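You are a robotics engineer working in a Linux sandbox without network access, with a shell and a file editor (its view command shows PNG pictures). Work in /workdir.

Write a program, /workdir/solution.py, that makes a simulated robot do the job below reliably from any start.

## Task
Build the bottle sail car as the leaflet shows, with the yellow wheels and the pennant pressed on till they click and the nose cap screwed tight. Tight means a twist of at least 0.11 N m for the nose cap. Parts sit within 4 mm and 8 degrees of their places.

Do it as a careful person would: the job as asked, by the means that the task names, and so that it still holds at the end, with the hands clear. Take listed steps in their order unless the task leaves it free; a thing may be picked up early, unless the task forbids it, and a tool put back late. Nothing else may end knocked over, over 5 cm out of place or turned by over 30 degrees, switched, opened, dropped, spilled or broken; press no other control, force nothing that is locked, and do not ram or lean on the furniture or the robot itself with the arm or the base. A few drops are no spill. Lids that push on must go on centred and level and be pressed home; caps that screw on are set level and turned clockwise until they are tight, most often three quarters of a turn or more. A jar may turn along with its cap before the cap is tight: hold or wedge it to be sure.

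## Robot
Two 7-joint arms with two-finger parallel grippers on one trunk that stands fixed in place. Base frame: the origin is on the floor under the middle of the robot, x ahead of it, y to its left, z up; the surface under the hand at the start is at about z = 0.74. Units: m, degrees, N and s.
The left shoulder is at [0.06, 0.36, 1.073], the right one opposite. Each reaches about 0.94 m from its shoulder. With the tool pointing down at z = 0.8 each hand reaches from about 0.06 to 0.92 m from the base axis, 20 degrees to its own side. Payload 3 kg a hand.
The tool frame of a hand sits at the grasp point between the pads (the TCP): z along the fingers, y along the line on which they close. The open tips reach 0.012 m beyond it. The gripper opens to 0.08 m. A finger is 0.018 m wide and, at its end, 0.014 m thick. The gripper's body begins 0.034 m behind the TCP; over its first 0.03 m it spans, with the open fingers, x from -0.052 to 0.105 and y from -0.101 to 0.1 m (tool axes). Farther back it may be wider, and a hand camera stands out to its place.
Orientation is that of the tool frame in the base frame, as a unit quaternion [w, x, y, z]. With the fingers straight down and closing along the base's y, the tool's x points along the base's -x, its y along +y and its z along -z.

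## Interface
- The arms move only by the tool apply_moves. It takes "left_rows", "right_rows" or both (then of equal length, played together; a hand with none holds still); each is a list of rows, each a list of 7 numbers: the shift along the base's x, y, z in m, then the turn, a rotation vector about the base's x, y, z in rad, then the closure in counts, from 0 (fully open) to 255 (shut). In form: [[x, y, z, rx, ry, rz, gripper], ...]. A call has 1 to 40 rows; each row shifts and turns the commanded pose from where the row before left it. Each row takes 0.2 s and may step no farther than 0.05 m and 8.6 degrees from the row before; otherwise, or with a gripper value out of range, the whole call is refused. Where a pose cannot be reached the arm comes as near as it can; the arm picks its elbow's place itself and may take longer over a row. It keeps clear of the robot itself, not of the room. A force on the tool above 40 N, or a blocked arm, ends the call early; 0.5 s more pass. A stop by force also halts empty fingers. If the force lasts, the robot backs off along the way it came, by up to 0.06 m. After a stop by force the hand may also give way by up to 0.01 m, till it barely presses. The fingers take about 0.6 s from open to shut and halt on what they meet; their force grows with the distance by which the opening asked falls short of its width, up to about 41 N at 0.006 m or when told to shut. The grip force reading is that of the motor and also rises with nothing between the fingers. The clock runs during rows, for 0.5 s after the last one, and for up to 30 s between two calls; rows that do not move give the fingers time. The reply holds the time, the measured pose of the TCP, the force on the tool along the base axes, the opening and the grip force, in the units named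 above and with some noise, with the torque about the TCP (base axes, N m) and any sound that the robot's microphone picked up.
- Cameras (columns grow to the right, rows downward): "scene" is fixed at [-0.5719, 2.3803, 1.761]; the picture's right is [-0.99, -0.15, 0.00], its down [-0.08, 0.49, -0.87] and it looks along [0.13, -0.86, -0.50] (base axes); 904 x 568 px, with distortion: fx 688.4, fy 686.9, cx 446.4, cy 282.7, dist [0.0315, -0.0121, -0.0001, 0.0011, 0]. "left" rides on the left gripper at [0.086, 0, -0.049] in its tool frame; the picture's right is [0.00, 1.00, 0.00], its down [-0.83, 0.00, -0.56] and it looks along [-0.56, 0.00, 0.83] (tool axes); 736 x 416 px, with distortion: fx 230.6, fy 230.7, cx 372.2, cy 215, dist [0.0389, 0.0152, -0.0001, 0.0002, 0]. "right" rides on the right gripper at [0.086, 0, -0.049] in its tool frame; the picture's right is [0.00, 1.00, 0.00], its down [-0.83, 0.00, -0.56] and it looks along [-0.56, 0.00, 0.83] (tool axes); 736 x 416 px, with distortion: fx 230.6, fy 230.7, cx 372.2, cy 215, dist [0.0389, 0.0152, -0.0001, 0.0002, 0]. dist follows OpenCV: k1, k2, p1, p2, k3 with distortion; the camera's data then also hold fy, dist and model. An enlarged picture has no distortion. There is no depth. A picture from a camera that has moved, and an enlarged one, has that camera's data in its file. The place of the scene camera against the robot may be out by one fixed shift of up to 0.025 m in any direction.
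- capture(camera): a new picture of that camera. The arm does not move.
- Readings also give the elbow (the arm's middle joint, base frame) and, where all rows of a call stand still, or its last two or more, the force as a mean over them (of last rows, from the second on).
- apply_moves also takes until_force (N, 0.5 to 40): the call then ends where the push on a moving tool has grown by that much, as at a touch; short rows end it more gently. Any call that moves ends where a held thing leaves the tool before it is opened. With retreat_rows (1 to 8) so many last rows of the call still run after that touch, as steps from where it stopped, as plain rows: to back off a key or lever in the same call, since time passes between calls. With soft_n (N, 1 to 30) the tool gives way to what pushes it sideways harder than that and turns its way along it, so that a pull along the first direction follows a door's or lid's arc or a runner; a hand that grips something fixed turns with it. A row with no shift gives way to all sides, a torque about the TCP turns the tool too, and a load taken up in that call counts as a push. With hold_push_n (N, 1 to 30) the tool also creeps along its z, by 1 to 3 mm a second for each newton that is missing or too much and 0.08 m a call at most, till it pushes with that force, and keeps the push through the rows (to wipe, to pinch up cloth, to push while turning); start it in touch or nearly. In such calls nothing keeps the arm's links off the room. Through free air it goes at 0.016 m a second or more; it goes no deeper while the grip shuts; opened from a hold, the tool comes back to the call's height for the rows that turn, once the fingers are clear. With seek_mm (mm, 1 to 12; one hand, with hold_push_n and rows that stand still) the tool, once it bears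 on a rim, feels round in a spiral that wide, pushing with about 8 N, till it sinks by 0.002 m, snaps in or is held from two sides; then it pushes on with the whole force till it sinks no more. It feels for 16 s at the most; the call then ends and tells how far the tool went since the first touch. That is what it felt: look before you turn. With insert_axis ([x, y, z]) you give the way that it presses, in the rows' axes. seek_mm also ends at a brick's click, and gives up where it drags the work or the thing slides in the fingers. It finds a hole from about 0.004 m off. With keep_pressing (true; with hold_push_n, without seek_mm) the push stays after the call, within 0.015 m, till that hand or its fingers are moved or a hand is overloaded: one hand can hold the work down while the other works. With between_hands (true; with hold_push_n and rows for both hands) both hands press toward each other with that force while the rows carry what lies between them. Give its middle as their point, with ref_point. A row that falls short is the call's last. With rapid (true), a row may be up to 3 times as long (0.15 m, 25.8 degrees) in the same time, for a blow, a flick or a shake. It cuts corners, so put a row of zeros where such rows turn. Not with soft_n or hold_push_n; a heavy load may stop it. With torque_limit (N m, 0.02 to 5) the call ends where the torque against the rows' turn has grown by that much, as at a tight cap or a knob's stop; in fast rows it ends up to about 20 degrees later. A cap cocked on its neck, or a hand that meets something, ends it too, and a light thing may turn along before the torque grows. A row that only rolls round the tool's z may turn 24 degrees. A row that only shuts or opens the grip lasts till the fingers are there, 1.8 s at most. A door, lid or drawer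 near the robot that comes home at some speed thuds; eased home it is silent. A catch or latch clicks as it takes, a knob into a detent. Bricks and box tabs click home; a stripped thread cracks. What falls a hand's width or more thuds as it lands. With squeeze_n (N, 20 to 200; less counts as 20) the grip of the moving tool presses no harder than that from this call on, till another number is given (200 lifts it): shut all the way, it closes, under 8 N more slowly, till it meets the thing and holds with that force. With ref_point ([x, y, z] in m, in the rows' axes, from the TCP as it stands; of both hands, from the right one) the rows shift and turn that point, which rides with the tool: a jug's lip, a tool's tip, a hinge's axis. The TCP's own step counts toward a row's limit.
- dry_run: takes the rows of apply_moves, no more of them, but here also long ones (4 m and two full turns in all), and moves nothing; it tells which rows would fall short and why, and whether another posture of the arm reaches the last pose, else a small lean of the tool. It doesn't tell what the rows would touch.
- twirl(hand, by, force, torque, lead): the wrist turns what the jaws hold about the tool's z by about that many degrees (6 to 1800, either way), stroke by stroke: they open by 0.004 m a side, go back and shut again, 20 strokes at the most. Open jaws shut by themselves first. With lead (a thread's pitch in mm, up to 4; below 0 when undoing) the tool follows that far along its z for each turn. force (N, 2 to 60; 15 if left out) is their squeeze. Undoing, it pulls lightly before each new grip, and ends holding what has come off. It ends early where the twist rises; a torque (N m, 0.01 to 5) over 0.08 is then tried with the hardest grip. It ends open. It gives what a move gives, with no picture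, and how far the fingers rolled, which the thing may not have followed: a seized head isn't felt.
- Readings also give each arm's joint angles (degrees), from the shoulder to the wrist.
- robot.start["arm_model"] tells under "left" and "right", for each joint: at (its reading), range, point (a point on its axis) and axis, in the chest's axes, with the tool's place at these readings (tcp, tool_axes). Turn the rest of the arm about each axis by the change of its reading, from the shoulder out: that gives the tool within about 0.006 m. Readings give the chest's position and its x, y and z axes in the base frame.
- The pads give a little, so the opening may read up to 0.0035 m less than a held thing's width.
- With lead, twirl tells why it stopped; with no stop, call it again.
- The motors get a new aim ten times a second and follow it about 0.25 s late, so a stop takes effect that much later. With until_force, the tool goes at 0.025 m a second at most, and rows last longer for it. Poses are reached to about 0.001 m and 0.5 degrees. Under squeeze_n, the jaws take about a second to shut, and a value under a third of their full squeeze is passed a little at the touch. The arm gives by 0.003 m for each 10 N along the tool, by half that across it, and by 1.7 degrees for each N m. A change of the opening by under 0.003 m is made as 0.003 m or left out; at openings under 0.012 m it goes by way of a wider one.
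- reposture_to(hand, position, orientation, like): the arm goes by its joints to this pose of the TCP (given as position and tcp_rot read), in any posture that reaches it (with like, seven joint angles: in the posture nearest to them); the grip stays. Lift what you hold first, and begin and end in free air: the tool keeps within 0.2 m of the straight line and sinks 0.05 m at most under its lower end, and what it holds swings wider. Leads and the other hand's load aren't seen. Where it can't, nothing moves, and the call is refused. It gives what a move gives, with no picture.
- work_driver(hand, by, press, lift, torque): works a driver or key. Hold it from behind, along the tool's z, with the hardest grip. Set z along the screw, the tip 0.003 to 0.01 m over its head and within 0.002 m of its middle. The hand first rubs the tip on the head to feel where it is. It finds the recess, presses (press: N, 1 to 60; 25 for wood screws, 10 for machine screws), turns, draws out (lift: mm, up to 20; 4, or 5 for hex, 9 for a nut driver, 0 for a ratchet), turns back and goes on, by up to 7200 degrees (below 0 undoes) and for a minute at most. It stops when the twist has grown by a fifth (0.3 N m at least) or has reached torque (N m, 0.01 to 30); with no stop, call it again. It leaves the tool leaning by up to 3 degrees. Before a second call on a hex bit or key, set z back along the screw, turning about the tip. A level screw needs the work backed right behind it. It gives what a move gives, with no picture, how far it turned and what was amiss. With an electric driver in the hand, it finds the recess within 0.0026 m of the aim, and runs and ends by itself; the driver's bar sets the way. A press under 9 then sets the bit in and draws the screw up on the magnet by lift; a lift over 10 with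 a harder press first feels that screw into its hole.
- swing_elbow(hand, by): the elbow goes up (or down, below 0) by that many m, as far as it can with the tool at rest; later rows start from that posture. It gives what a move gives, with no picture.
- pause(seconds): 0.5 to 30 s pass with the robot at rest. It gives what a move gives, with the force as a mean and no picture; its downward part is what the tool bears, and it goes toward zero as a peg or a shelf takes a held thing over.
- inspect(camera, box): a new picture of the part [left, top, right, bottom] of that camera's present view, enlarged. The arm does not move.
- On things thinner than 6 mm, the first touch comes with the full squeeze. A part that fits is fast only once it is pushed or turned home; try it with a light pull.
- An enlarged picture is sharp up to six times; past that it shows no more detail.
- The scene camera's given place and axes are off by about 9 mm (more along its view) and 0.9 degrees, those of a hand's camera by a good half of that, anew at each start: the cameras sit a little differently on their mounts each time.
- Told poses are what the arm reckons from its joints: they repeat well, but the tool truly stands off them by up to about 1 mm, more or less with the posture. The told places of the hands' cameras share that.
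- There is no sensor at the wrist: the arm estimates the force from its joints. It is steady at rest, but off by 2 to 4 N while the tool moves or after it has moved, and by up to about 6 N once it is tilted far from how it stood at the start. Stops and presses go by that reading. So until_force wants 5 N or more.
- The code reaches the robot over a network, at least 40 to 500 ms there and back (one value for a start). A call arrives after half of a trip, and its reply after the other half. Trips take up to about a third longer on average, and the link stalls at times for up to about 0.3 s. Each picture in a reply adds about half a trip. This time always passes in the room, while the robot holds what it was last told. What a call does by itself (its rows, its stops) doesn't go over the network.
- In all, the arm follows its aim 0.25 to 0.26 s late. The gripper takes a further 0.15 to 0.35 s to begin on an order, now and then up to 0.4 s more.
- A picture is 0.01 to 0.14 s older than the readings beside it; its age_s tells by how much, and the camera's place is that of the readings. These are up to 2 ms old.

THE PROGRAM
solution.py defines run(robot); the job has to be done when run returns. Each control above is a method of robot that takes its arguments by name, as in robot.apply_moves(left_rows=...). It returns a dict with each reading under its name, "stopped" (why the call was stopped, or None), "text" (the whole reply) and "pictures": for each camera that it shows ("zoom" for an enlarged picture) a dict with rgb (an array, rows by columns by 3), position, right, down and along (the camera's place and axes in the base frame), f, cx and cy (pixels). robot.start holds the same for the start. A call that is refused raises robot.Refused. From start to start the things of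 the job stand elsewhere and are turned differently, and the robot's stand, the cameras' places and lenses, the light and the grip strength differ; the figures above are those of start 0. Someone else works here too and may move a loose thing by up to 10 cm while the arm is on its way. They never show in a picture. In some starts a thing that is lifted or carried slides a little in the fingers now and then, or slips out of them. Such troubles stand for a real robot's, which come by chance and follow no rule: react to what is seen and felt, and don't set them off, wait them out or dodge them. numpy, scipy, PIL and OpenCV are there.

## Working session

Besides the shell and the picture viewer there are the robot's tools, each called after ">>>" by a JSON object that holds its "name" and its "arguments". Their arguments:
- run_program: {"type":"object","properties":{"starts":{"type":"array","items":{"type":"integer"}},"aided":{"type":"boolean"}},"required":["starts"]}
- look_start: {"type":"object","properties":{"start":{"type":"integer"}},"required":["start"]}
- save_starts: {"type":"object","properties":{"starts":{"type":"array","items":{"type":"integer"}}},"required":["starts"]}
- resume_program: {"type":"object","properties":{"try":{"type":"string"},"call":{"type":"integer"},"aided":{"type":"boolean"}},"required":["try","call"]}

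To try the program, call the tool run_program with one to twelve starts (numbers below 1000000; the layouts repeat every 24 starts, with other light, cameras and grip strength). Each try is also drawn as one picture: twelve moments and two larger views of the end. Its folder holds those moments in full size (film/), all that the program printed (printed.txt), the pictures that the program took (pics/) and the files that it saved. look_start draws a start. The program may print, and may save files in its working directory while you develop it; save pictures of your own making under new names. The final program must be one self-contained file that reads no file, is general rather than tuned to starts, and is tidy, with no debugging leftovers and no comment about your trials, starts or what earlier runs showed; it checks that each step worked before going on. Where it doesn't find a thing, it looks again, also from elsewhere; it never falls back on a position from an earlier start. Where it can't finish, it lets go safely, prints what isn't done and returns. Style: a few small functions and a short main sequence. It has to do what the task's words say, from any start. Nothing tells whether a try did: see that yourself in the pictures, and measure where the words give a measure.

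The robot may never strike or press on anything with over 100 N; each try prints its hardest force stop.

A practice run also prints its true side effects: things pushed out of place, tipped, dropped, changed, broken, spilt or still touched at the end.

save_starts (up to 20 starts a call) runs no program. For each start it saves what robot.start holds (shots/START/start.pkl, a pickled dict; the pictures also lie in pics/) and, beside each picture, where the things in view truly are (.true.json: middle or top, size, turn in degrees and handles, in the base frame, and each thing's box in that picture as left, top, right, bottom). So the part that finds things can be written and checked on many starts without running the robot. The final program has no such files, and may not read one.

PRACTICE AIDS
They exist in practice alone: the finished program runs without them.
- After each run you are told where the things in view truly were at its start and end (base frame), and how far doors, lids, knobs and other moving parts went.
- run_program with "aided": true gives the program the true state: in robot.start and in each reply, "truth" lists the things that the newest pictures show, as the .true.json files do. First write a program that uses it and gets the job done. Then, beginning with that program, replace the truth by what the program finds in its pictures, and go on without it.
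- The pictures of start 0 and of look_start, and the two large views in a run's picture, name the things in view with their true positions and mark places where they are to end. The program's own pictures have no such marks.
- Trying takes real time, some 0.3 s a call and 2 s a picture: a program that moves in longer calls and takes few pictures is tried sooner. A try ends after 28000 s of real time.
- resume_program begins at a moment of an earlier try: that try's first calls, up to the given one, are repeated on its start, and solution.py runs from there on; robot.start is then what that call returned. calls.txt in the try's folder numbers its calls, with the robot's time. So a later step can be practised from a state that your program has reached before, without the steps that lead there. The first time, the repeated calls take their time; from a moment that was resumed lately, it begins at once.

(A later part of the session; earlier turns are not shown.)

```bash
cd /workdir; cat src/f_measuring.py src/g_finding.py
```

```text
# ---------------------------------------------------------------- measuring

FLAT, RESTING, LEANING = np.array([[10, 10, 0.03, 0.02, 0.02, 10], [8, 8, 1, 0.7, 0.7, 10], [8, 8, 5, 10, 10, 10]])
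GRIPPED, SLID = np.array([[4, 1, 4, 2, 6, 2], [10, 1, 10, 6, 25, 6]])
PLAY = {AXLE: [0.25, 0.25, 3, 0.3, 0.3, 0], BOTTLE: [0.5, 0.5, 2, 0.5, 0.5, 0], MAST: [0.2, 0.2, 0.5, 1, 1, 0],
        SAIL: [0.5, 0.5, 1, 0.5, 0.5, 10], PENNANT: [0.3, 0.3, 1, 0.5, 0.5, 10]}


def family(thing):
    """A thing and the parts that it rides on."""
    return [thing] + (family(thing.carrier) if isinstance(thing.carrier, Thing) else [])


def doubt(thing):
    """A frame, and how far a thing may be off along and about its axes: as a rule, and at the worst."""
    if thing.carrier is None:
        return shift(*thing.middle), RESTING, LEANING
    if isinstance(thing.carrier, Hand):
        return thing.carrier.pose, GRIPPED, SLID
    play = np.array(PLAY.get(thing.kind, [0.3, 0.3, 1, 0.5, 0.5, 1]))
    return thing.pose, play, 4 * play


def measure(hands, things, points=None):
    """Fits things to a new picture from each of the hands. The first one has to be found, and the rest together."""
    views = [hand.view(things[0].corners if points is None else points) for hand in hands]
    _, hits = fit({thing: doubt(thing)[:2] for thing in things}, views, hands[0].cell.things, (2, 5, 12), views[1:],
                  hands[-1].play, doubt(things[0])[2])
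    for thing, found, least in zip(things, (hits[0], np.concatenate([[]] + hits[1:])), (6 * (not things[0].carrier), 0)):
        if found.sum() < max(0.38 * len(found) - 5, least):
            thing.vague = True
            raise Trouble(f"the {thing.kind.name} is not where it was")


def calibrate(hand, distances, elevations):
    """Finds how the camera sits on the hand, from several views of the chassis."""
    cell, car, views = hand.cell, hand.cell.car, []
    for distance in distances:
        eyes = [place_of(view.camera) for view in views]
        if take_vantage(hand, car.middle, distance, avoid=eyes, elevations=elevations, targets=[car]):
            views.append(hand.view(car.corners, 10 + 2 * hand.play[2]))
            car.pose = settled(cell, car, swung(car.pose, Z, Z))
            fit({car: (shift(*car.middle), FLAT)}, views, cell.things, (4, 12, 30), views, UNTRUED)
            if not shows(views[-1], car, cell.things, 0.45):
                raise Trouble("the chassis is not where it was")
    if len(views) < len(distances) - 1:
        raise Trouble(f"the {hand.side} camera finds no view of the chassis")
    hand.mount, hand.play = inv(views[0].told) @ views[0].camera, TRUED
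    park(hand)


def misfit(thing, pose):
    """How far a thing is from a pose: distance and angle, leaving aside any spin that doesn't show."""
    return gap_between(thing.pose, spun_like(thing.kind, pose, thing.pose))


def spun_like(kind, pose, model):
    """A pose that is as good as the given one and turned as nearly as can be like the model."""
    if not kind.spins:
        return pose
    turned = swung(model, Z, pose[:3, 2])
    return shift(*place_of(pose) - place_of(turned)) @ turned


def tool_for(thing, pose, near):
    """The tool's pose, near a given one, that brings a held thing into a pose."""
    return spun_like(thing.kind, pose, near @ thing.offset) @ inv(thing.offset)


# ---------------------------------------------------------------- finding

def lattice(xs, ys, z):
    return np.stack(np.broadcast_arrays(*np.meshgrid(xs, ys, indexing="ij"), z), axis=-1)


def balance(hand):
    """Sets a camera's gains so that the table's top has its own tint and a middling brightness."""
    view = hand.view()
    rgb = view.sample(view.rgb, lattice(range(600, 1000, 8), hand.eye[1] + np.arange(-300, 300, 8), TABLE))
    rgb = rgb[np.ptp(rgb, axis=-1) < 0.3 * rgb.max(axis=-1)]
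    hand.gains = hand.gains * TABLE_TINT / np.median(rgb, axis=0)


def find_table(cell, views):
    """Finds the table's near edge and its ends by the strip of wood along that edge."""
    ys, best = np.arange(-1100, 1100, 10.0), 0
    for yaw in np.arange(-8, 8.1, 0.5):
        grid = moved(turn(z=yaw), lattice(np.arange(380, 720, 2.0), ys, TABLE - 6))
        rgb = np.array([view.sample(view.rgb, grid) for view in views])
        warmth = (rgb[..., 0] - rgb[..., 2]) / (rgb.sum(axis=-1) + 0.05)
        strip = (warmth - np.maximum(np.roll(warmth, 7, axis=1), np.roll(warmth, -7, axis=1))).max(axis=0)
        strip = np.max([np.roll(strip, k, axis=0) for k in range(-2, 3)], axis=0).clip(0, 0.05)
        row = strip.sum(axis=1).argmax()
        if strip[row].sum() > best:
            best, run = strip[row].sum(), np.cumsum(strip[row] - 0.012)
            last = (run - np.minimum.accumulate(run)).argmax()
            first = run[:last + 1].argmin()
            cell.table = turn(z=yaw) @ shift(380 + 2 * row, (ys[first] + ys[last]) / 2)
            cell.table_half = (ys[last] - ys[first]) / 2


def find_leaflet(cell, views):
    """Finds the leaflet: a slanting sheet that is brighter than the table round its foot."""
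    rim = [(0, y, 0) for y in range(-200, 201, 20)] + [(z / 2, y, z) for z in range(20, 120, 20) for y in (-212, 212)]
    inward = np.array([(5, 0, 10) if z == 0 else (0, -np.sign(y) * 10, 0) for _, y, z in rim])
    seen = [evidence(cell, view, "paper", 1) for view in views]
    places, best = lattice(range(650, 1250, 8), range(-400, 400, 8), TABLE).reshape(-1, 1, 3), (0, None)
    for yaw in range(-39, 40, 3):
        inner, outer = (places + moved(turn(z=yaw), rim + side * inward) for side in (0.7, -1.5))
        scores = sum((view.sample(image, inner).clip(0) * view.sample(-image, outer).clip(0)).mean(axis=1)
                     for view, image in zip(views, seen))
        if scores.max() > best[0]:
            best = scores.max(), shift(*places[scores.argmax(), 0]) @ turn(z=yaw)
    if best[0] > 0.04:
        cell.things.append(Thing(LEAFLET, best[1]))


def evidence(cell, view, colour, shrink):
    """How pixels speak for (up to 0.5) or against a colour; 0 where hands or known things account for them."""
    known = [body for thing in cell.things for body in thing.bodies() if body[0].colour in (colour, "paper")]
    covered = cv2.dilate(view.paint(view.blockers + known, shrink), np.ones((3, 3)), iterations=1 + (shrink == 1))
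    return (cv2.resize(view.mask(colour), covered.shape[::-1], interpolation=cv2.INTER_AREA) - 0.5) * (1 - covered)


def patches(cell, views, colour):
    """The places on the table where a colour shows, the largest first, each with the hand that saw it."""
    found = []
    for hand, view in zip(cell.hands, views):
        shown = (evidence(cell, view, colour, 1) > 0).astype(np.uint8)
        _, _, stats, middles = cv2.connectedComponentsWithStats(shown)
        for size, middle in zip(stats[1:, cv2.CC_STAT_AREA], middles[1:]):
            place = view.at_height(middle, TABLE + 40)
            if size > 3 and min(cell.inset(place)) > -20 and place[0] < 1100:
                found.append((size * view.scale(place) ** 0.5 * hand.sees(place), hand, place))
    return [each[1:] for each in sorted(found, key=lambda each: -each[0])]


def guesses(cell, thing, up, view, place):
    """The two likeliest poses in which a thing, resting so, would account for the colour seen round a place."""
    kind, shrink, found = thing.kind, 4, []
    pad = int(min(0.4 * kind.radius + 8, 45) * view.scale(place) / shrink) + 1
    seen, pixel = np.pad(evidence(cell, view, kind.colour, shrink), pad), view.pixels(place)
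    rest = settled(cell, thing, swung(np.eye(4), up, Z))
    height, margin = moved(rest, kind.spot)[2] - cell.floor(moved(rest, kind.middle)), 25 * (up is kind.stand)

    def stood(yaw, pixel):
        spot = view.at_height(pixel, cell.floor(view.at_height(pixel, TABLE + 4 + height), margin) + height)
        return shift(*spot) @ turn(z=yaw) @ shift(*-moved(rest, kind.spot)) @ rest

    for yaw in range(0, 1 if kind.spins and abs(up[2]) == 1 else 180 if kind is BOARD else 360, 15):
        thing.pose = stood(yaw, pixel)
        shape = view.paint([body for each in cell.group(thing) for body in each.bodies()], shrink, kind.colour)
        _, overlap, _, corner = cv2.minMaxLoc(cv2.matchTemplate(seen, shape, cv2.TM_CCORR))
        thing.pose = stood(yaw, pixel + shrink * (np.array(corner) - pad))
        if overlap > 1 and min(cell.inset(thing.middle)) > 20 and (up is not kind.stand or holder_of(cell, thing)):
            found.append((overlap * Match(view, thing, 3, thing.bodies()).support() ** 2, thing.pose))
    return sorted(found, key=lambda each: -each[0])[:2]


def holder_of(cell, thing):
    """The holder, in a list, if the thing is posed as it would stand in one."""
    kind = thing.kind
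    if kind.holder and cell.floor(thing.middle, 25) > TABLE and angle_between(thing.pose[2, :3], kind.stand) < 8:
        return [Thing(kind.holder, swung(thing.pose, kind.stand, Z))]
    return []


def ways_to_lie(kind, leaning):
    """The directions of a part that may point up, with their odds: on a level floor, or else leaning on something."""
    ups = kind.stops + kind.falls
    if not leaning:
        return [(up, 0.8 if rank else 1) for rank, up in enumerate([kind.stand] * bool(kind.holder) + ups)]
    tilted = np.array([unit(turn(*25 * axis)[:3, :3] @ up) for up in ups for axis in (X, -X, Y, -Y, Z, -Z)
                       if abs(unit(up) @ axis) < 0.9])
    if kind.spins:
        tilted = np.c_[-np.hypot(*tilted[:, :2].T), 0 * tilted[:, 1], tilted[:, 2]]
    return [(up, 0.75) for up in np.unique(tilted.round(1), axis=0)]


def recognise(cell, things, place, views, helper=None):
    """If one of the things shows at a place, gives it its pose and returns it. A helper hand may add its view."""
    fitted, loose, play = [], [], np.max([hand.play for hand in cell.hands], axis=0)
    for leaning in (False, True):
        for thing in {thing.kind: thing for thing in things}.values():
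            found = [(merit * odds ** 5, odds, pose) for up, odds in ways_to_lie(thing.kind, leaning)
                     for merit, pose in guesses(cell, thing, up, views[0], place)]
            for _, odds, thing.pose in sorted(found, key=lambda each: -each[0])[:6 if leaning else 4]:
                holder = holder_of(cell, thing)
                if helper and not fitted and helper.sees(thing.middle):
                    loose = [helper.view(thing.middle, 1.4 * thing.kind.radius + 35)]
                size = FLAT if thing.kind is BOARD else LEANING if leaning else RESTING
                support, hits = fit({thing: (shift(*thing.middle), size)}, views + loose, cell.things + holder, (3, 10),
                                    loose, play, LEANING if size is RESTING and not holder else None)
                fitted.append((support * odds, share_of(hits[0]), thing, thing.pose))
        if not fitted:
            return None
        _, share, thing, thing.pose = max(fitted, key=lambda each: each[0])
        if share > 0.7 or thing.kind is BOARD or holder_of(cell, thing):
            break
    level = min(angle_between(up, thing.pose[2, :3]) for up in thing.kind.stops + thing.kind.falls) < 4
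    thing.vague = not holder_of(cell, thing) and (share < 0.75 or not level and not thing.kind.spins or leaning)
    new = all(np.linalg.norm(other.middle - thing.middle) > 30 for other in cell.all(thing.kind))
    return thing if new and shows(views[0], thing, cell.things + holder_of(cell, thing)) else None


def find(cell, colour, views):
    """Looks for the lost things of one colour in both hands' pictures of the table, and takes note of them."""
    tried = []
    while (things := [thing for thing in cell.lost if thing.kind.colour == colour]) and len(tried) < 7:
        untried = [(hand, place) for hand, place in patches(cell, views, colour)
                   if all(seer is not hand or np.linalg.norm(place - spot) > 15 for seer, spot in tried)]
        if not untried:
            break
        tried.append(untried[0])
        hand, place = untried[0]
        close = hand.view(place, 1.4 * max(thing.kind.radius for thing in things) + 15)
        if thing := recognise(cell, things, place, [close], hand.other):
            cell.note(thing)
            cell.things += holder_of(cell, thing)


def study(cell, thing):
    """Finds anew how a loose thing lies, from close by and from two sides."""
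    place, reach, views = moved(thing.pose, thing.kind.spot), 1.2 * thing.kind.radius + 20, []
    for hand in sorted(cell.free_hands, key=lambda hand: np.linalg.norm(hand.eye - place)):
        while len(views) < 2 and take_vantage(hand, place, 150 + reach, elevations=(45, 65), targets=[thing],
                                              avoid=[place_of(view.camera) for view in views]):
            views.append(hand.view(place, reach))
    cell.lose(thing)
    if not (views and recognise(cell, [thing], place, views)):
        raise Trouble(f"the {thing.kind.name} can't be made out")
    cell.note(thing)
    thing.vague = False


def still_there(cell, thing):
    """Checks on a thing from afar, and follows it if it has shifted a little."""
    before = thing.pose
    for hand in sorted(cell.hands, key=lambda hand: np.linalg.norm(hand.eye - thing.middle)):
        if hand.sees(thing.middle):
            view = hand.view(thing.corners)
            fit({thing: doubt(thing)[:2]}, [view], cell.things, (3, 8), (), hand.play)
            found = shows(view, thing, cell.things)
            if not found or max(misfit(thing, before)) < 4:
                thing.pose = before
            if found:
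                return True
    return False


def survey(cell, kit=KIT):
    """Checks on the loose things and looks for lost ones, from one lookout after another."""
    for lookout in LOOKOUTS:
        for hand in cell.hands:
            park(hand, lookout)
        for thing in [thing for thing in cell.things if thing.kind in kit[2:] and thing.carrier is None]:
            if lookout is LOOKOUTS[0] and not still_there(cell, thing):
                cell.lose(thing)
        colours = [kind.colour for kind in kit if any(thing.kind is kind for thing in cell.lost)]
        views = [hand.view() for hand in cell.hands if colours]
        for colour in dict.fromkeys(colours):
            find(cell, colour, views)
        if not any(thing.kind in kit for thing in cell.lost):
            return
    raise Trouble("out of sight: " + ", ".join(thing.kind.name for thing in cell.lost if thing.kind in kit))


def look_round(cell):
    """Finds the table and the leaflet afresh, and forgets where everything else was."""
    for hand in cell.hands:
        park(hand, LOOKOUTS[1])
        balance(hand)
    for thing in [thing for thing in cell.things if thing.kind in KIT]:
        cell.lose(thing)
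    cell.things, views = [], [hand.view() for hand in cell.hands]
    find_table(cell, views)
    find_leaflet(cell, views)


def get_bearings(cell):
    """Calibrates the cameras, at first from high up and then, with everything found, from close by."""
    for kit, distances, elevations in ((KIT[:3], (400, 380, 360, 340), (55, 70)),
                                       (KIT, (320, 300, 280, 170, 150), (30, 45, 65))):
        look_round(cell)
        survey(cell, kit)
        for hand in cell.hands:
            calibrate(hand, distances, elevations)
```

```bash
cd /workdir; cat src/h_handling.py
```

```text
# ---------------------------------------------------------------- handling

def grasp(plan, thing):
    """Shuts the jaws on a thing. Tells False if a close look shows that the plan has to be made anew."""
    hand, expected = plan.hand, thing.pose
    if hand.other.closure < 255:
        park(hand.other)
    hand.set_jaws(min(80, plan.width + plan.opening))
    travel(hand, plan.start @ shift(z=-45))
    measure([hand], family(thing))
    if max(misfit(thing, expected) / (4, 4)) > 1:
        return False
    tool = spun_like(thing.kind, thing.pose, expected) @ inv(expected) @ plan.start
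    thin = thing.carrier is None and np.ptp(thing.corners[:, 2]) < 6  # then the fingertips have to touch the floor
    hand.go(tool @ shift(z=-20))
    hand.go(shift(z=-3 * thin) @ tool, 4, until_force=8)
    if gap_between(hand.pose, tool)[0] < 3.5:
        hand.set_jaws(0, squeeze_n=20 if thing.kind is BOTTLE else 200)
    if hand.closure < 255 or abs(hand.width + 1 - plan.width) > 4:
        hand.shunned.append(tool)
        thing.vague = True
        raise Trouble(f"the jaws did not get round the {thing.kind.name}")
    return True


def take(plan, thing):
    """Takes a thing up, or from the other hand. Tells False if the plan has to be made anew."""
    hand, carrier = plan.hand, thing.carrier
    if carrier is hand:
        return True
    if not grasp(plan, thing):
        return False
    thing.ride(hand)
    if carrier is hand.other:
        let_go(carrier)
        park(carrier)
    elif hand.go(shift(z=120 if carrier and thing.kind is SAIL else 40) @ hand.pose, 8):
        raise Trouble(f"the {thing.kind.name} did not come up")
    expected = thing.pose
    measure([hand], [thing])
    return max(misfit(thing, expected) / (5, 6)) < 1


def let_go(hand, opening=12):
    """Opens the jaws and draws the hand back."""
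    if hand.held:
        hand.held.ride(None)
    hand.way_back = None
    hand.set_jaws(min(80, hand.width + opening))
    hand.go(hand.pose @ shift(z=-45), 10)


def put(plan, thing):
    """Sets a held thing down."""
    hand = plan.hand
    travel(hand, shift(z=30) @ tool_for(thing, plan.goal, plan.end))
    measure([hand], [thing])
    tool = tool_for(thing, plan.goal, hand.pose)
    tips = moved(tool, hand_skin(round(hand.width + 12)))
    tool[2, 3] += max(0, 3 - (tips[:, 2] - hand.cell.floor(tips)).min())
    hand.follow(line(hand.pose, shift(z=5) @ tool, 5) + line(shift(z=5) @ tool, shift(z=-0.5) @ tool, 2), until_force=7)
    let_go(hand)
    measure([hand], [thing])


def lower(hand):
    """Lowers the held thing, however it lies in the hand, till it touches the table, and lets go of it."""
    cell, thing = hand.cell, hand.held
    spots = [] if thing is cell.car else stops_for(cell, thing, thing.kind.stops, near=thing.middle[:2])[:6]
    for _, spot in spots:
        above = shift(*(moved(spot, thing.kind.middle) - thing.middle)[:2]) @ hand.pose
        if legs := route(hand, above):
            travel(hand, above, legs)
            break
    hand.go(shift(z=TABLE - moved(hand.pose, hand_skin(80))[:, 2].min()) @ hand.pose, 4, until_force=6)
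    let_go(hand)
    cell.lose(thing)


def nudge(cell, thing):
    """Pushes a thing that can't be gripped where it lies towards more room."""
    plan = plan_nudge(cell, thing)
    if not plan.hand:
        thing.vague = True
        raise NoRoom(f"the {thing.kind.name} can't be reached")
    hand = plan.hand
    park(hand.other)
    hand.set_jaws(0)
    travel(hand, shift(z=45) @ plan.start)
    hand.shunned.append(plan.start)
    if not hand.go(plan.start, 4, until_force=7):
        hand.go(plan.end, 4, until_force=7)
    hand.go(shift(*10 * unit(place_of(plan.start) - place_of(plan.end)) + 50 * Z) @ hand.pose, 10)
    hand.set_jaws(80)
    cell.lose(thing)
    survey(cell)


def starts_for(cell, thing):
    """The reaches from which a thing can be taken where it is, with less room round the fingers if need be."""
    for opening in (OPENING, NARROW):
        reaches = [Reach(hand, thing, thing.pose, opening, way=45 * Z * (thing.carrier is not hand.other),
                         beside=hand.other if hand.other.held else None) for hand in cell.free_hands]
        if thing.carrier in cell.hands:
            return [Holding(thing.carrier)] + reaches
        if feasible(reaches):
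            return reaches
    return []


def next_move(cell, thing, starts, ends):
    """The next move that brings a thing nearer to one of the ends: its name and its plan."""
    if (plan := plan_grip(starts, ends)).hand:
        return "straight", plan
    if not feasible(ends):
        raise NoRoom(f"there is no room to place the {thing.kind.name}")
    starts = starts[:1] if thing.carrier in cell.hands else starts
    if (plan := plan_regrip(cell, thing, starts, ends)).hand:
        return "set down", plan
    if all(hand.held in (None, thing) for hand in cell.hands) and (plan := plan_meeting(cell, thing, starts, ends)).hand:
        return "hold up", plan
    return "set down", plan_rest(cell, thing, starts)


def prepare(cell, thing, wanted):
    """Moves a thing on till one grip brings it straight to one of the wanted reaches. Returns the plan for that."""
    for _ in range(9):
        if thing.vague and thing.carrier is None:
            study(cell, thing)
        starts, ends = starts_for(cell, thing), [end for end in wanted() if end.hand.held in (None, thing)]
        name, plan = next_move(cell, thing, starts, ends) if starts else (None, Plan(np.inf))
        if name == "straight":
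            return plan
        if not plan.hand:
            if thing.carrier or len(cell.free_hands) < 2:
                break
            nudge(cell, thing)
        elif take(plan, thing):
            if name == "hold up":
                travel(plan.hand, tool_for(thing, plan.goal, plan.end))
                measure([plan.hand], [thing])
            else:
                put(plan, thing)
    if thing.carrier in cell.hands:
        lower(thing.carrier)
    raise Trouble(f"no grip on the {thing.kind.name} serves")


def fetch(cell, thing, wanted):
    """Gets a thing into a hand with a grip that suits one of the wanted reaches."""
    for _ in range(5):
        plan = prepare(cell, thing, wanted)
        if take(plan, thing):
            return plan
    raise Trouble(f"the {thing.kind.name} keeps shifting")


def move(cell, thing, poses):
    """Sets a thing down in the handiest of some poses."""
    put(fetch(cell, thing, lambda: [Reach(hand, thing, pose) for hand in cell.hands for pose in poses]), thing)


def make_room(cell, names, yaw):
    """Chooses where the car is to stand for some steps and clears that place. Returns the car's pose there."""
    pose, area, in_way = plan_work_place(cell, [SEATS[name] for name in names], yaw)
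    for thing in in_way:
        near = (thing.middle[:2] + (MIDDLE[0], np.copysign(450, thing.middle[1] - pose[1, 3]))) / 2
        up = max(thing.kind.stops, key=lambda up: unit(up) @ thing.pose[2, :3])
        move(cell, thing, [spot for _, spot in stops_for(cell, thing, [up], near=near, keep_out=area)[:8]])
    return pose


def station(cell, names, yaw):
    """Has the car stand where there is room for some steps."""
    pose = make_room(cell, names, yaw)
    if max(gap_between(swung(cell.car.pose, Z, Z), pose) / (25, 4)) > 1 or cell.car.pose[2, 2] < 0.9:
        move(cell, cell.car, [settled(cell, cell.car, pose)])


def hold(hand, thing, like):
    """Takes hold of a part of the car, with a tool pose like one that is given in the chassis' frame."""
    for _ in range(3):
        reach = Reach(hand, thing, thing.pose, like=hand.cell.car.pose @ like, way=0 * Z)
        plan = plan_grip([reach], [reach])
        if plan.hand and grasp(plan, thing):
            return
    raise NoRoom(f"the {thing.kind.name} can't be held")
```

```bash
cd /workdir; cat src/i_assembly.py src/j_main.py
```

```text
# ---------------------------------------------------------------- assembling

def way_out(cell, seat):
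    return Z if seat.kind is BOTTLE else cell.seat_pose(seat)[:3, 2]


def mouth_of(cell, seat):
    """Where a part first meets its seat."""
    return place_of(cell.seat_pose(seat)) + (seat.stroke + seat.kind.corners[:, 2].min()) * way_out(cell, seat)


def loose_parts(cell, kind):
    """The loose parts of a kind, the handiest first."""
    parts = [thing for thing in cell.all(kind) if thing not in cell.built.values()]
    if not parts:
        raise Trouble(f"no {kind.name} is in sight")
    return sorted(parts, key=lambda part: (part.carrier is None, np.linalg.norm(part.middle - cell.car.middle)))


def seat_reaches(cell, part, seat, car_pose, spins=(0,)):
    """The ways in which the hands can bring a part to its seat when the car stands in a given pose."""
    motion = car_pose @ inv(cell.car.pose)
    pose, way = motion @ cell.seat_pose(seat), motion[:3, :3] @ way_out(cell, seat) * (seat.stroke + 15)
    like = car_pose @ seat.tool if seat.side else None
    return [Reach(hand, part, pose @ turn(z=spin), 10, like, way, car_pose, cost=2 * bool(spin))
            for hand in cell.hands if seat.side in (None, hand.side) for spin in spins]


def fetch_for(cell, seat, car_pose, spins=(0,)):
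    part = loose_parts(cell, seat.kind)[0]
    return part, fetch(cell, part, lambda: seat_reaches(cell, part, seat, car_pose, spins))


def tool_at(plan, part, seat, out):
    """The tool's pose that has the part so far out of its seat."""
    cell = plan.hand.cell
    return shift(*out * way_out(cell, seat)) @ tool_for(part, cell.seat_pose(seat), plan.end)


def sight(hand, part, seat):
    """Measures a part and what it goes onto, with both cameras."""
    cell, base = hand.cell, hand.cell.built[seat.base]
    points = np.vstack([part.corners, mouth_of(cell, seat) + 35 * np.r_[np.eye(3), -np.eye(3)]])
    riders = [] if base is cell.car else cell.group(base)[1:]
    measure([hand, hand.other], [part] + family(base) + riders, points)


def line_up(plan, part, seat):
    """Brings a held part to just before its seat."""
    hand, cell = plan.hand, plan.hand.cell
    travel(hand, tool_at(plan, part, seat, seat.stroke + 15))
    if seat.hold is None:
        take_vantage(hand.other, mouth_of(cell, seat) + 7 * Z, 280, avoid=[hand.eye], elevations=(5, 20, 35),
                     targets=[part, cell.built[seat.base]])
    hand.way_back = hand.pose
    sight(hand, part, seat)
    hand.go(tool_at(plan, part, seat, seat.stroke + 4), 4, 2)
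    sight(hand, part, seat)


def standing(cell, part, seat):
    """How far a part is out of its seat, and how far its tip is off the seat's line."""
    home, way = cell.seat_pose(seat), way_out(cell, seat)
    tip = (0, 0, part.kind.corners[:, 2].min())
    away = moved(part.pose, tip) - moved(home, tip)
    return away @ way, np.linalg.norm(np.cross(away, way))


def slide_in(plan, part, seat, short=0.0):
    """Slides a lined-up part in, up to short of home. If it meets the rim, it is tried again a little aside."""
    hand, cell = plan.hand, plan.hand.cell
    across = swung(np.eye(4), Z, way_out(cell, seat))[:3, :2]
    for aside in ((0, 0), (0, 0), (1, 0), (-1, 0), (0, 1), (0, -1)):
        before, inside = (shift(*across @ aside) @ tool_at(plan, part, seat, seat.stroke + out) for out in (2.5, -7))
        hand.follow([before] + line(before, inside, 1.2), until_force=6)
        for attempt in range(4):
            sight(hand, part, seat)
            out, off = standing(cell, part, seat)
            log("stands", out, off)
            if attempt and out < short + 2.2 and off < 3:
                return
            if attempt == 3 or out > seat.stroke - 4.5 or off > 2.5:
                break
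            hand.go(tool_at(plan, part, seat, short - 0.5), 4, until_force=7 + 1.5 * attempt)
        hand.go(tool_at(plan, part, seat, seat.stroke + 4), 4, 2)
        sight(hand, part, seat)
    hand.shunned.append(plan.end)
    raise Trouble(f"the {part.kind.name} does not go in")


def leave(hand, part, name):
    """Lets go of a part in its seat."""
    cell, seat = hand.cell, SEATS[name]
    part.ride(cell.built[seat.base])
    part.offset, cell.built[name] = seat.pose, part
    let_go(hand, 10)


def push(plan, part, seat, limit):
    """Pushes a lined-up part on, bit by bit, till it clicks or the force is at the limit. Tells the arms' give."""
    hand, cell = plan.hand, plan.hand.cell
    way, idle, clicks = way_out(cell, seat), hand.force, cell.clicks
    start, pushed = standing(cell, part, seat)[0], 0
    while cell.clicks == clicks and (hand.force - idle) @ way < limit and pushed < start + 3 + 1.3 * limit:
        step = 3 if limit > 20 and (hand.force - idle) @ way < 10 else 1.5
        pushed += step
        hand.follow([shift(*-step * way) @ hand.pose] * 3)
        log("push", pushed, "out %.1f off %.1f" % standing(cell, part, seat), "F %.1f" % ((hand.force - idle) @ way), hand.force - idle, hand.other.force)
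    return pushed - start + standing(cell, part, seat)[0]


def press_on(plan, part, name):
    """Presses a lined-up part on till it clicks, and lets go of it."""
    hand, cell, seat = plan.hand, plan.hand.cell, SEATS[name]
    clicks, give = cell.clicks, push(plan, part, seat, 33)
    hand.follow([shift(*give * way_out(cell, seat)) @ hand.pose] * 3)
    state(hand, "eased")
    if cell.clicks == clicks:
        raise Trouble(f"the {name} did not click")
    leave(hand, part, name)


def fit_axles(cell, name):
    """The right hand holds the chassis just above the table while the left one slides the axles in."""
    car, place = cell.car, make_room(cell, AXLES + WHEELS, 180)
    raised, names = shift(z=15) @ place, AXLES[AXLES.index(name):]
    for axle, name in zip(loose_parts(cell, AXLE), names):
        prepare(cell, axle, lambda: seat_reaches(cell, axle, SEATS[name], raised))
    carry = fetch(cell, car, lambda: [Reach(cell.right, car, raised, like=raised @ BY_POSTS)])
    travel(cell.right, raised @ inv(car.offset))
    for name in names:
        axle, plan = fetch_for(cell, SEATS[name], car.pose)
        line_up(plan, axle, SEATS[name])
        slide_in(plan, axle, SEATS[name])
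        leave(cell.left, axle, name)
    park(cell.left)
    put(carry._replace(goal=settled(cell, car, place)), car)


def levelled(car):
    """The car's pose when it is tipped up level about its red wheels and clear of the table."""
    pose = swung(car.pose, Z, Z, moved(car.pose, (0, -30.5, -21)))
    return shift(z=TABLE + 23 - pose[2, 3]) @ pose


def fit_wheel(cell, name):
    """The left hand holds an axle level by its red wheel while the right one presses a yellow wheel on."""
    car, seat, holder = cell.car, SEATS[name], cell.left
    station(cell, WHEELS, 180)
    wheel, plan = fetch_for(cell, seat, levelled(car))
    travel(plan.hand, shift(*35 * plan.goal[:3, 2] + 20 * Z) @ plan.end)
    hold(holder, cell.built[seat.base], seat.hold)
    car.ride(holder)
    holder.go(levelled(car) @ inv(car.offset), 3, 2)
    measure([holder], family(cell.built[seat.base]))
    line_up(plan, wheel, seat)
    plan.hand.follow([tool_at(plan, wheel, seat, seat.stroke + 2)] * 3)
    press_on(plan, wheel, name)
    park(plan.hand)
    holder.go(shift(z=-2) @ holder.pose)
    let_go(holder)


def screw_tight(hand, seat):
    """Turns the cap clockwise, stroke by stroke, till the hand that holds the bottle feels it tight."""
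    cell, holder = hand.cell, hand.other
    axis, start, idle = cell.seat_pose(seat), hand.pose, holder.torque
    for stroke in range(30):
        for angle in np.linspace(0, STROKE, 11)[1:]:
            stop = hand.follow([axis @ turn(z=-4) @ inv(axis) @ hand.pose] * 3, torque_limit=0.2)
            twist = (idle - holder.torque) @ axis[:3, 2]
            log("screw", stroke, angle, "twist %.3f own %.3f" % (twist, hand.torque @ axis[:3, 2]), "F", hand.force @ axis[:3, 2], holder.force @ axis[:3, 2], moved(inv(axis), place_of(hand.pose)), stop or "")
            if twist > 0.18:
                return
        peek(cell, axis)
        hand.set_jaws(40)
        hand.go(start, 20, 7)
        hand.set_jaws(0)
        hand.follow([shift(*-0.8 * axis[:3, 2]) @ hand.pose] * 2)
    raise Trouble("the cap does not come tight")


def fit_cap(cell, name):
    """The right hand holds the bottle while the left one screws the cap on."""
    seat = SEATS[name]
    station(cell, [name], -90)
    cap, plan = fetch_for(cell, seat, cell.car.pose)
    travel(plan.hand, tool_at(plan, cap, seat, 60))
    hold(cell.right, cell.built["bottle"], seat.hold)
    axis = cell.seat_pose(seat)
    plan = plan._replace(end=axis @ turn(z=STROKE / 2) @ inv(axis) @ plan.end)
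    line_up(plan, cap, seat)
    plan.hand.follow([tool_at(plan, cap, seat, seat.stroke + 2)] * 3)
    push(plan, cap, seat, 4)
    sight(plan.hand, cap, seat)
    log("cap stands", standing(cell, cap, seat))
    screw_tight(plan.hand, seat)
    leave(plan.hand, cap, name)
    peek(cell, cell.seat_pose(seat))
    let_go(cell.right)


def fit_from_above(cell, name):
    """Lowers a part into its seat while the other hand's camera watches.

    A part for the mast that can't be brought pointing aft is set on it pointing elsewhere, and taken anew from there.
    """
    seat, short = SEATS[name], 3 * (name == "pennant")
    if name == "bottle" or shyness(stand_of(cell.car), cell.shunned):
        station(cell, ["cap"], -90)
    part, plan = fetch_for(cell, seat, cell.car.pose, range(0, 360, 30) if seat.base == "mast" else (0,))
    if gap_between(plan.goal, cell.seat_pose(seat))[1] > 15 and not part.kind.spins:
        loosely = seat._replace(pose=inv(cell.built["mast"].pose) @ plan.goal)
        line_up(plan, part, loosely)
        slide_in(plan, part, loosely, short)
        part.ride(cell.built["mast"])
        let_go(plan.hand, 10)
        part, plan = fetch_for(cell, seat, cell.car.pose)
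    line_up(plan, part, seat)
    slide_in(plan, part, seat, short)
    if short:
        press_on(plan, part, name)
    else:
        leave(plan.hand, part, name)


def set_right(cell, name):
    """Takes hold of a part that has shifted or turned in its seat, and moves it back."""
    part, seat = cell.built[name], SEATS[name]
    plan = plan_grip(*([Reach(hand, part, pose, 10, way=0 * Z) for hand in cell.hands]
                       for pose in (part.pose, cell.seat_pose(seat))))
    if not plan.hand:
        raise Trouble(f"the {name} can't be set right")
    if grasp(plan, part):
        hand, lift = plan.hand, shift(z=1.5 * (name == "sail"))  # off its collar, or the mast would turn along
        goal = spun_like(part.kind, cell.seat_pose(seat), part.pose) @ inv(part.pose) @ hand.pose
        hand.follow([lift @ pose for pose in [hand.pose] * 2 + line(hand.pose, goal, 2, 3)] + [goal] * 3)
        part.offset = seat.pose
        let_go(hand, 10)


def check_over(cell):
    """Looks the built car over from two sides, and sets right what is askew."""
    for _ in range(6):
        survey(cell)
        parts = cell.group(cell.car)
        for hand in cell.hands:
            take_vantage(hand, cell.car.middle + 60 * Z, 330, avoid=[hand.other.eye], targets=parts)
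        measure(cell.hands, parts, np.vstack([part.corners for part in parts]))
        for name in cell.built: name in SEATS and log("FINAL", name, misfit(cell.built[name], cell.seat_pose(SEATS[name])))
        askew = [name for name in ("bottle", "fin", "pennant", "sail")
                 if name in cell.built and max(misfit(cell.built[name], cell.seat_pose(SEATS[name])) / (3, 4)) > 1]
        if not askew:
            return
        set_right(cell, askew[0])
    raise Trouble(f"the {askew[0]} stays askew")


# ---------------------------------------------------------------- the job

def back_off(hand):
    """Backs a hand out of whatever was under way. It keeps a part only if that can't be set down properly."""
    cell, thing = hand.cell, hand.held
    if thing and hand.width < 1.5:
        cell.lose(thing)
    if hand.held and hand.way_back is not None:
        hand.go(hand.way_back, 3, 2)
        hand.way_back = None
    try:
        if hand.held and thing is not cell.car:
            measure([hand], [thing])
            if not (plan := plan_rest(cell, thing, [Holding(hand)], thing.middle[:2])).hand:
                return
            put(plan, thing)
    except Trouble as trouble:
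        print(trouble)
    if hand.held:
        lower(hand)
    elif hand.closure:
        let_go(hand)
    hand.set_jaws(80)


def recover(cell):
    for hand in sorted(cell.hands, key=lambda hand: hand.closure < 255 or hand.held in (None, cell.car)):
        back_off(hand)


def fill(cell, name):
    """Fills a seat, unless that is done."""
    if name not in cell.built:
        save(cell, name.replace(" ", "_"))
        survey(cell)
        {AXLE: fit_axles, WHEEL: fit_wheel, CAP: fit_cap}.get(SEATS[name].kind, fit_from_above)(cell, name)


def persist(cell, step, *arguments):
    """Does a step, and after trouble backs off and does it again. Tells whether it worked in the end."""
    for attempt in range(10):
        try:
            if attempt:
                recover(cell)
            step(cell, *arguments)
            return True
        except Trouble as trouble:
            print(f"{trouble}; backing off")
            log("TROUBLE", trouble)
            if isinstance(trouble, NoRoom) or attempt % 4 == 3:
                cell.shunned.append(stand_of(cell.car))
    return False


def stand_clear(cell):
    """Leaves the hands empty, open and away from the car."""
    for hand in cell.hands:
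        if hand.held:
            lower(hand)
    for hand in cell.hands:
        park(hand)


def run(robot):
    cell = Cell(robot)
    resume(cell)
    checked = ((cell.ready or persist(cell, get_bearings)) and all(persist(cell, fill, name) for name in SEATS)
               and persist(cell, check_over))
    persist(cell, stand_clear)
    missing = [name for name in SEATS if name not in cell.built] + ["the last check"] * (not checked)
    print("Not done: " + ", ".join(missing) if missing else "The sail car is built.")
```

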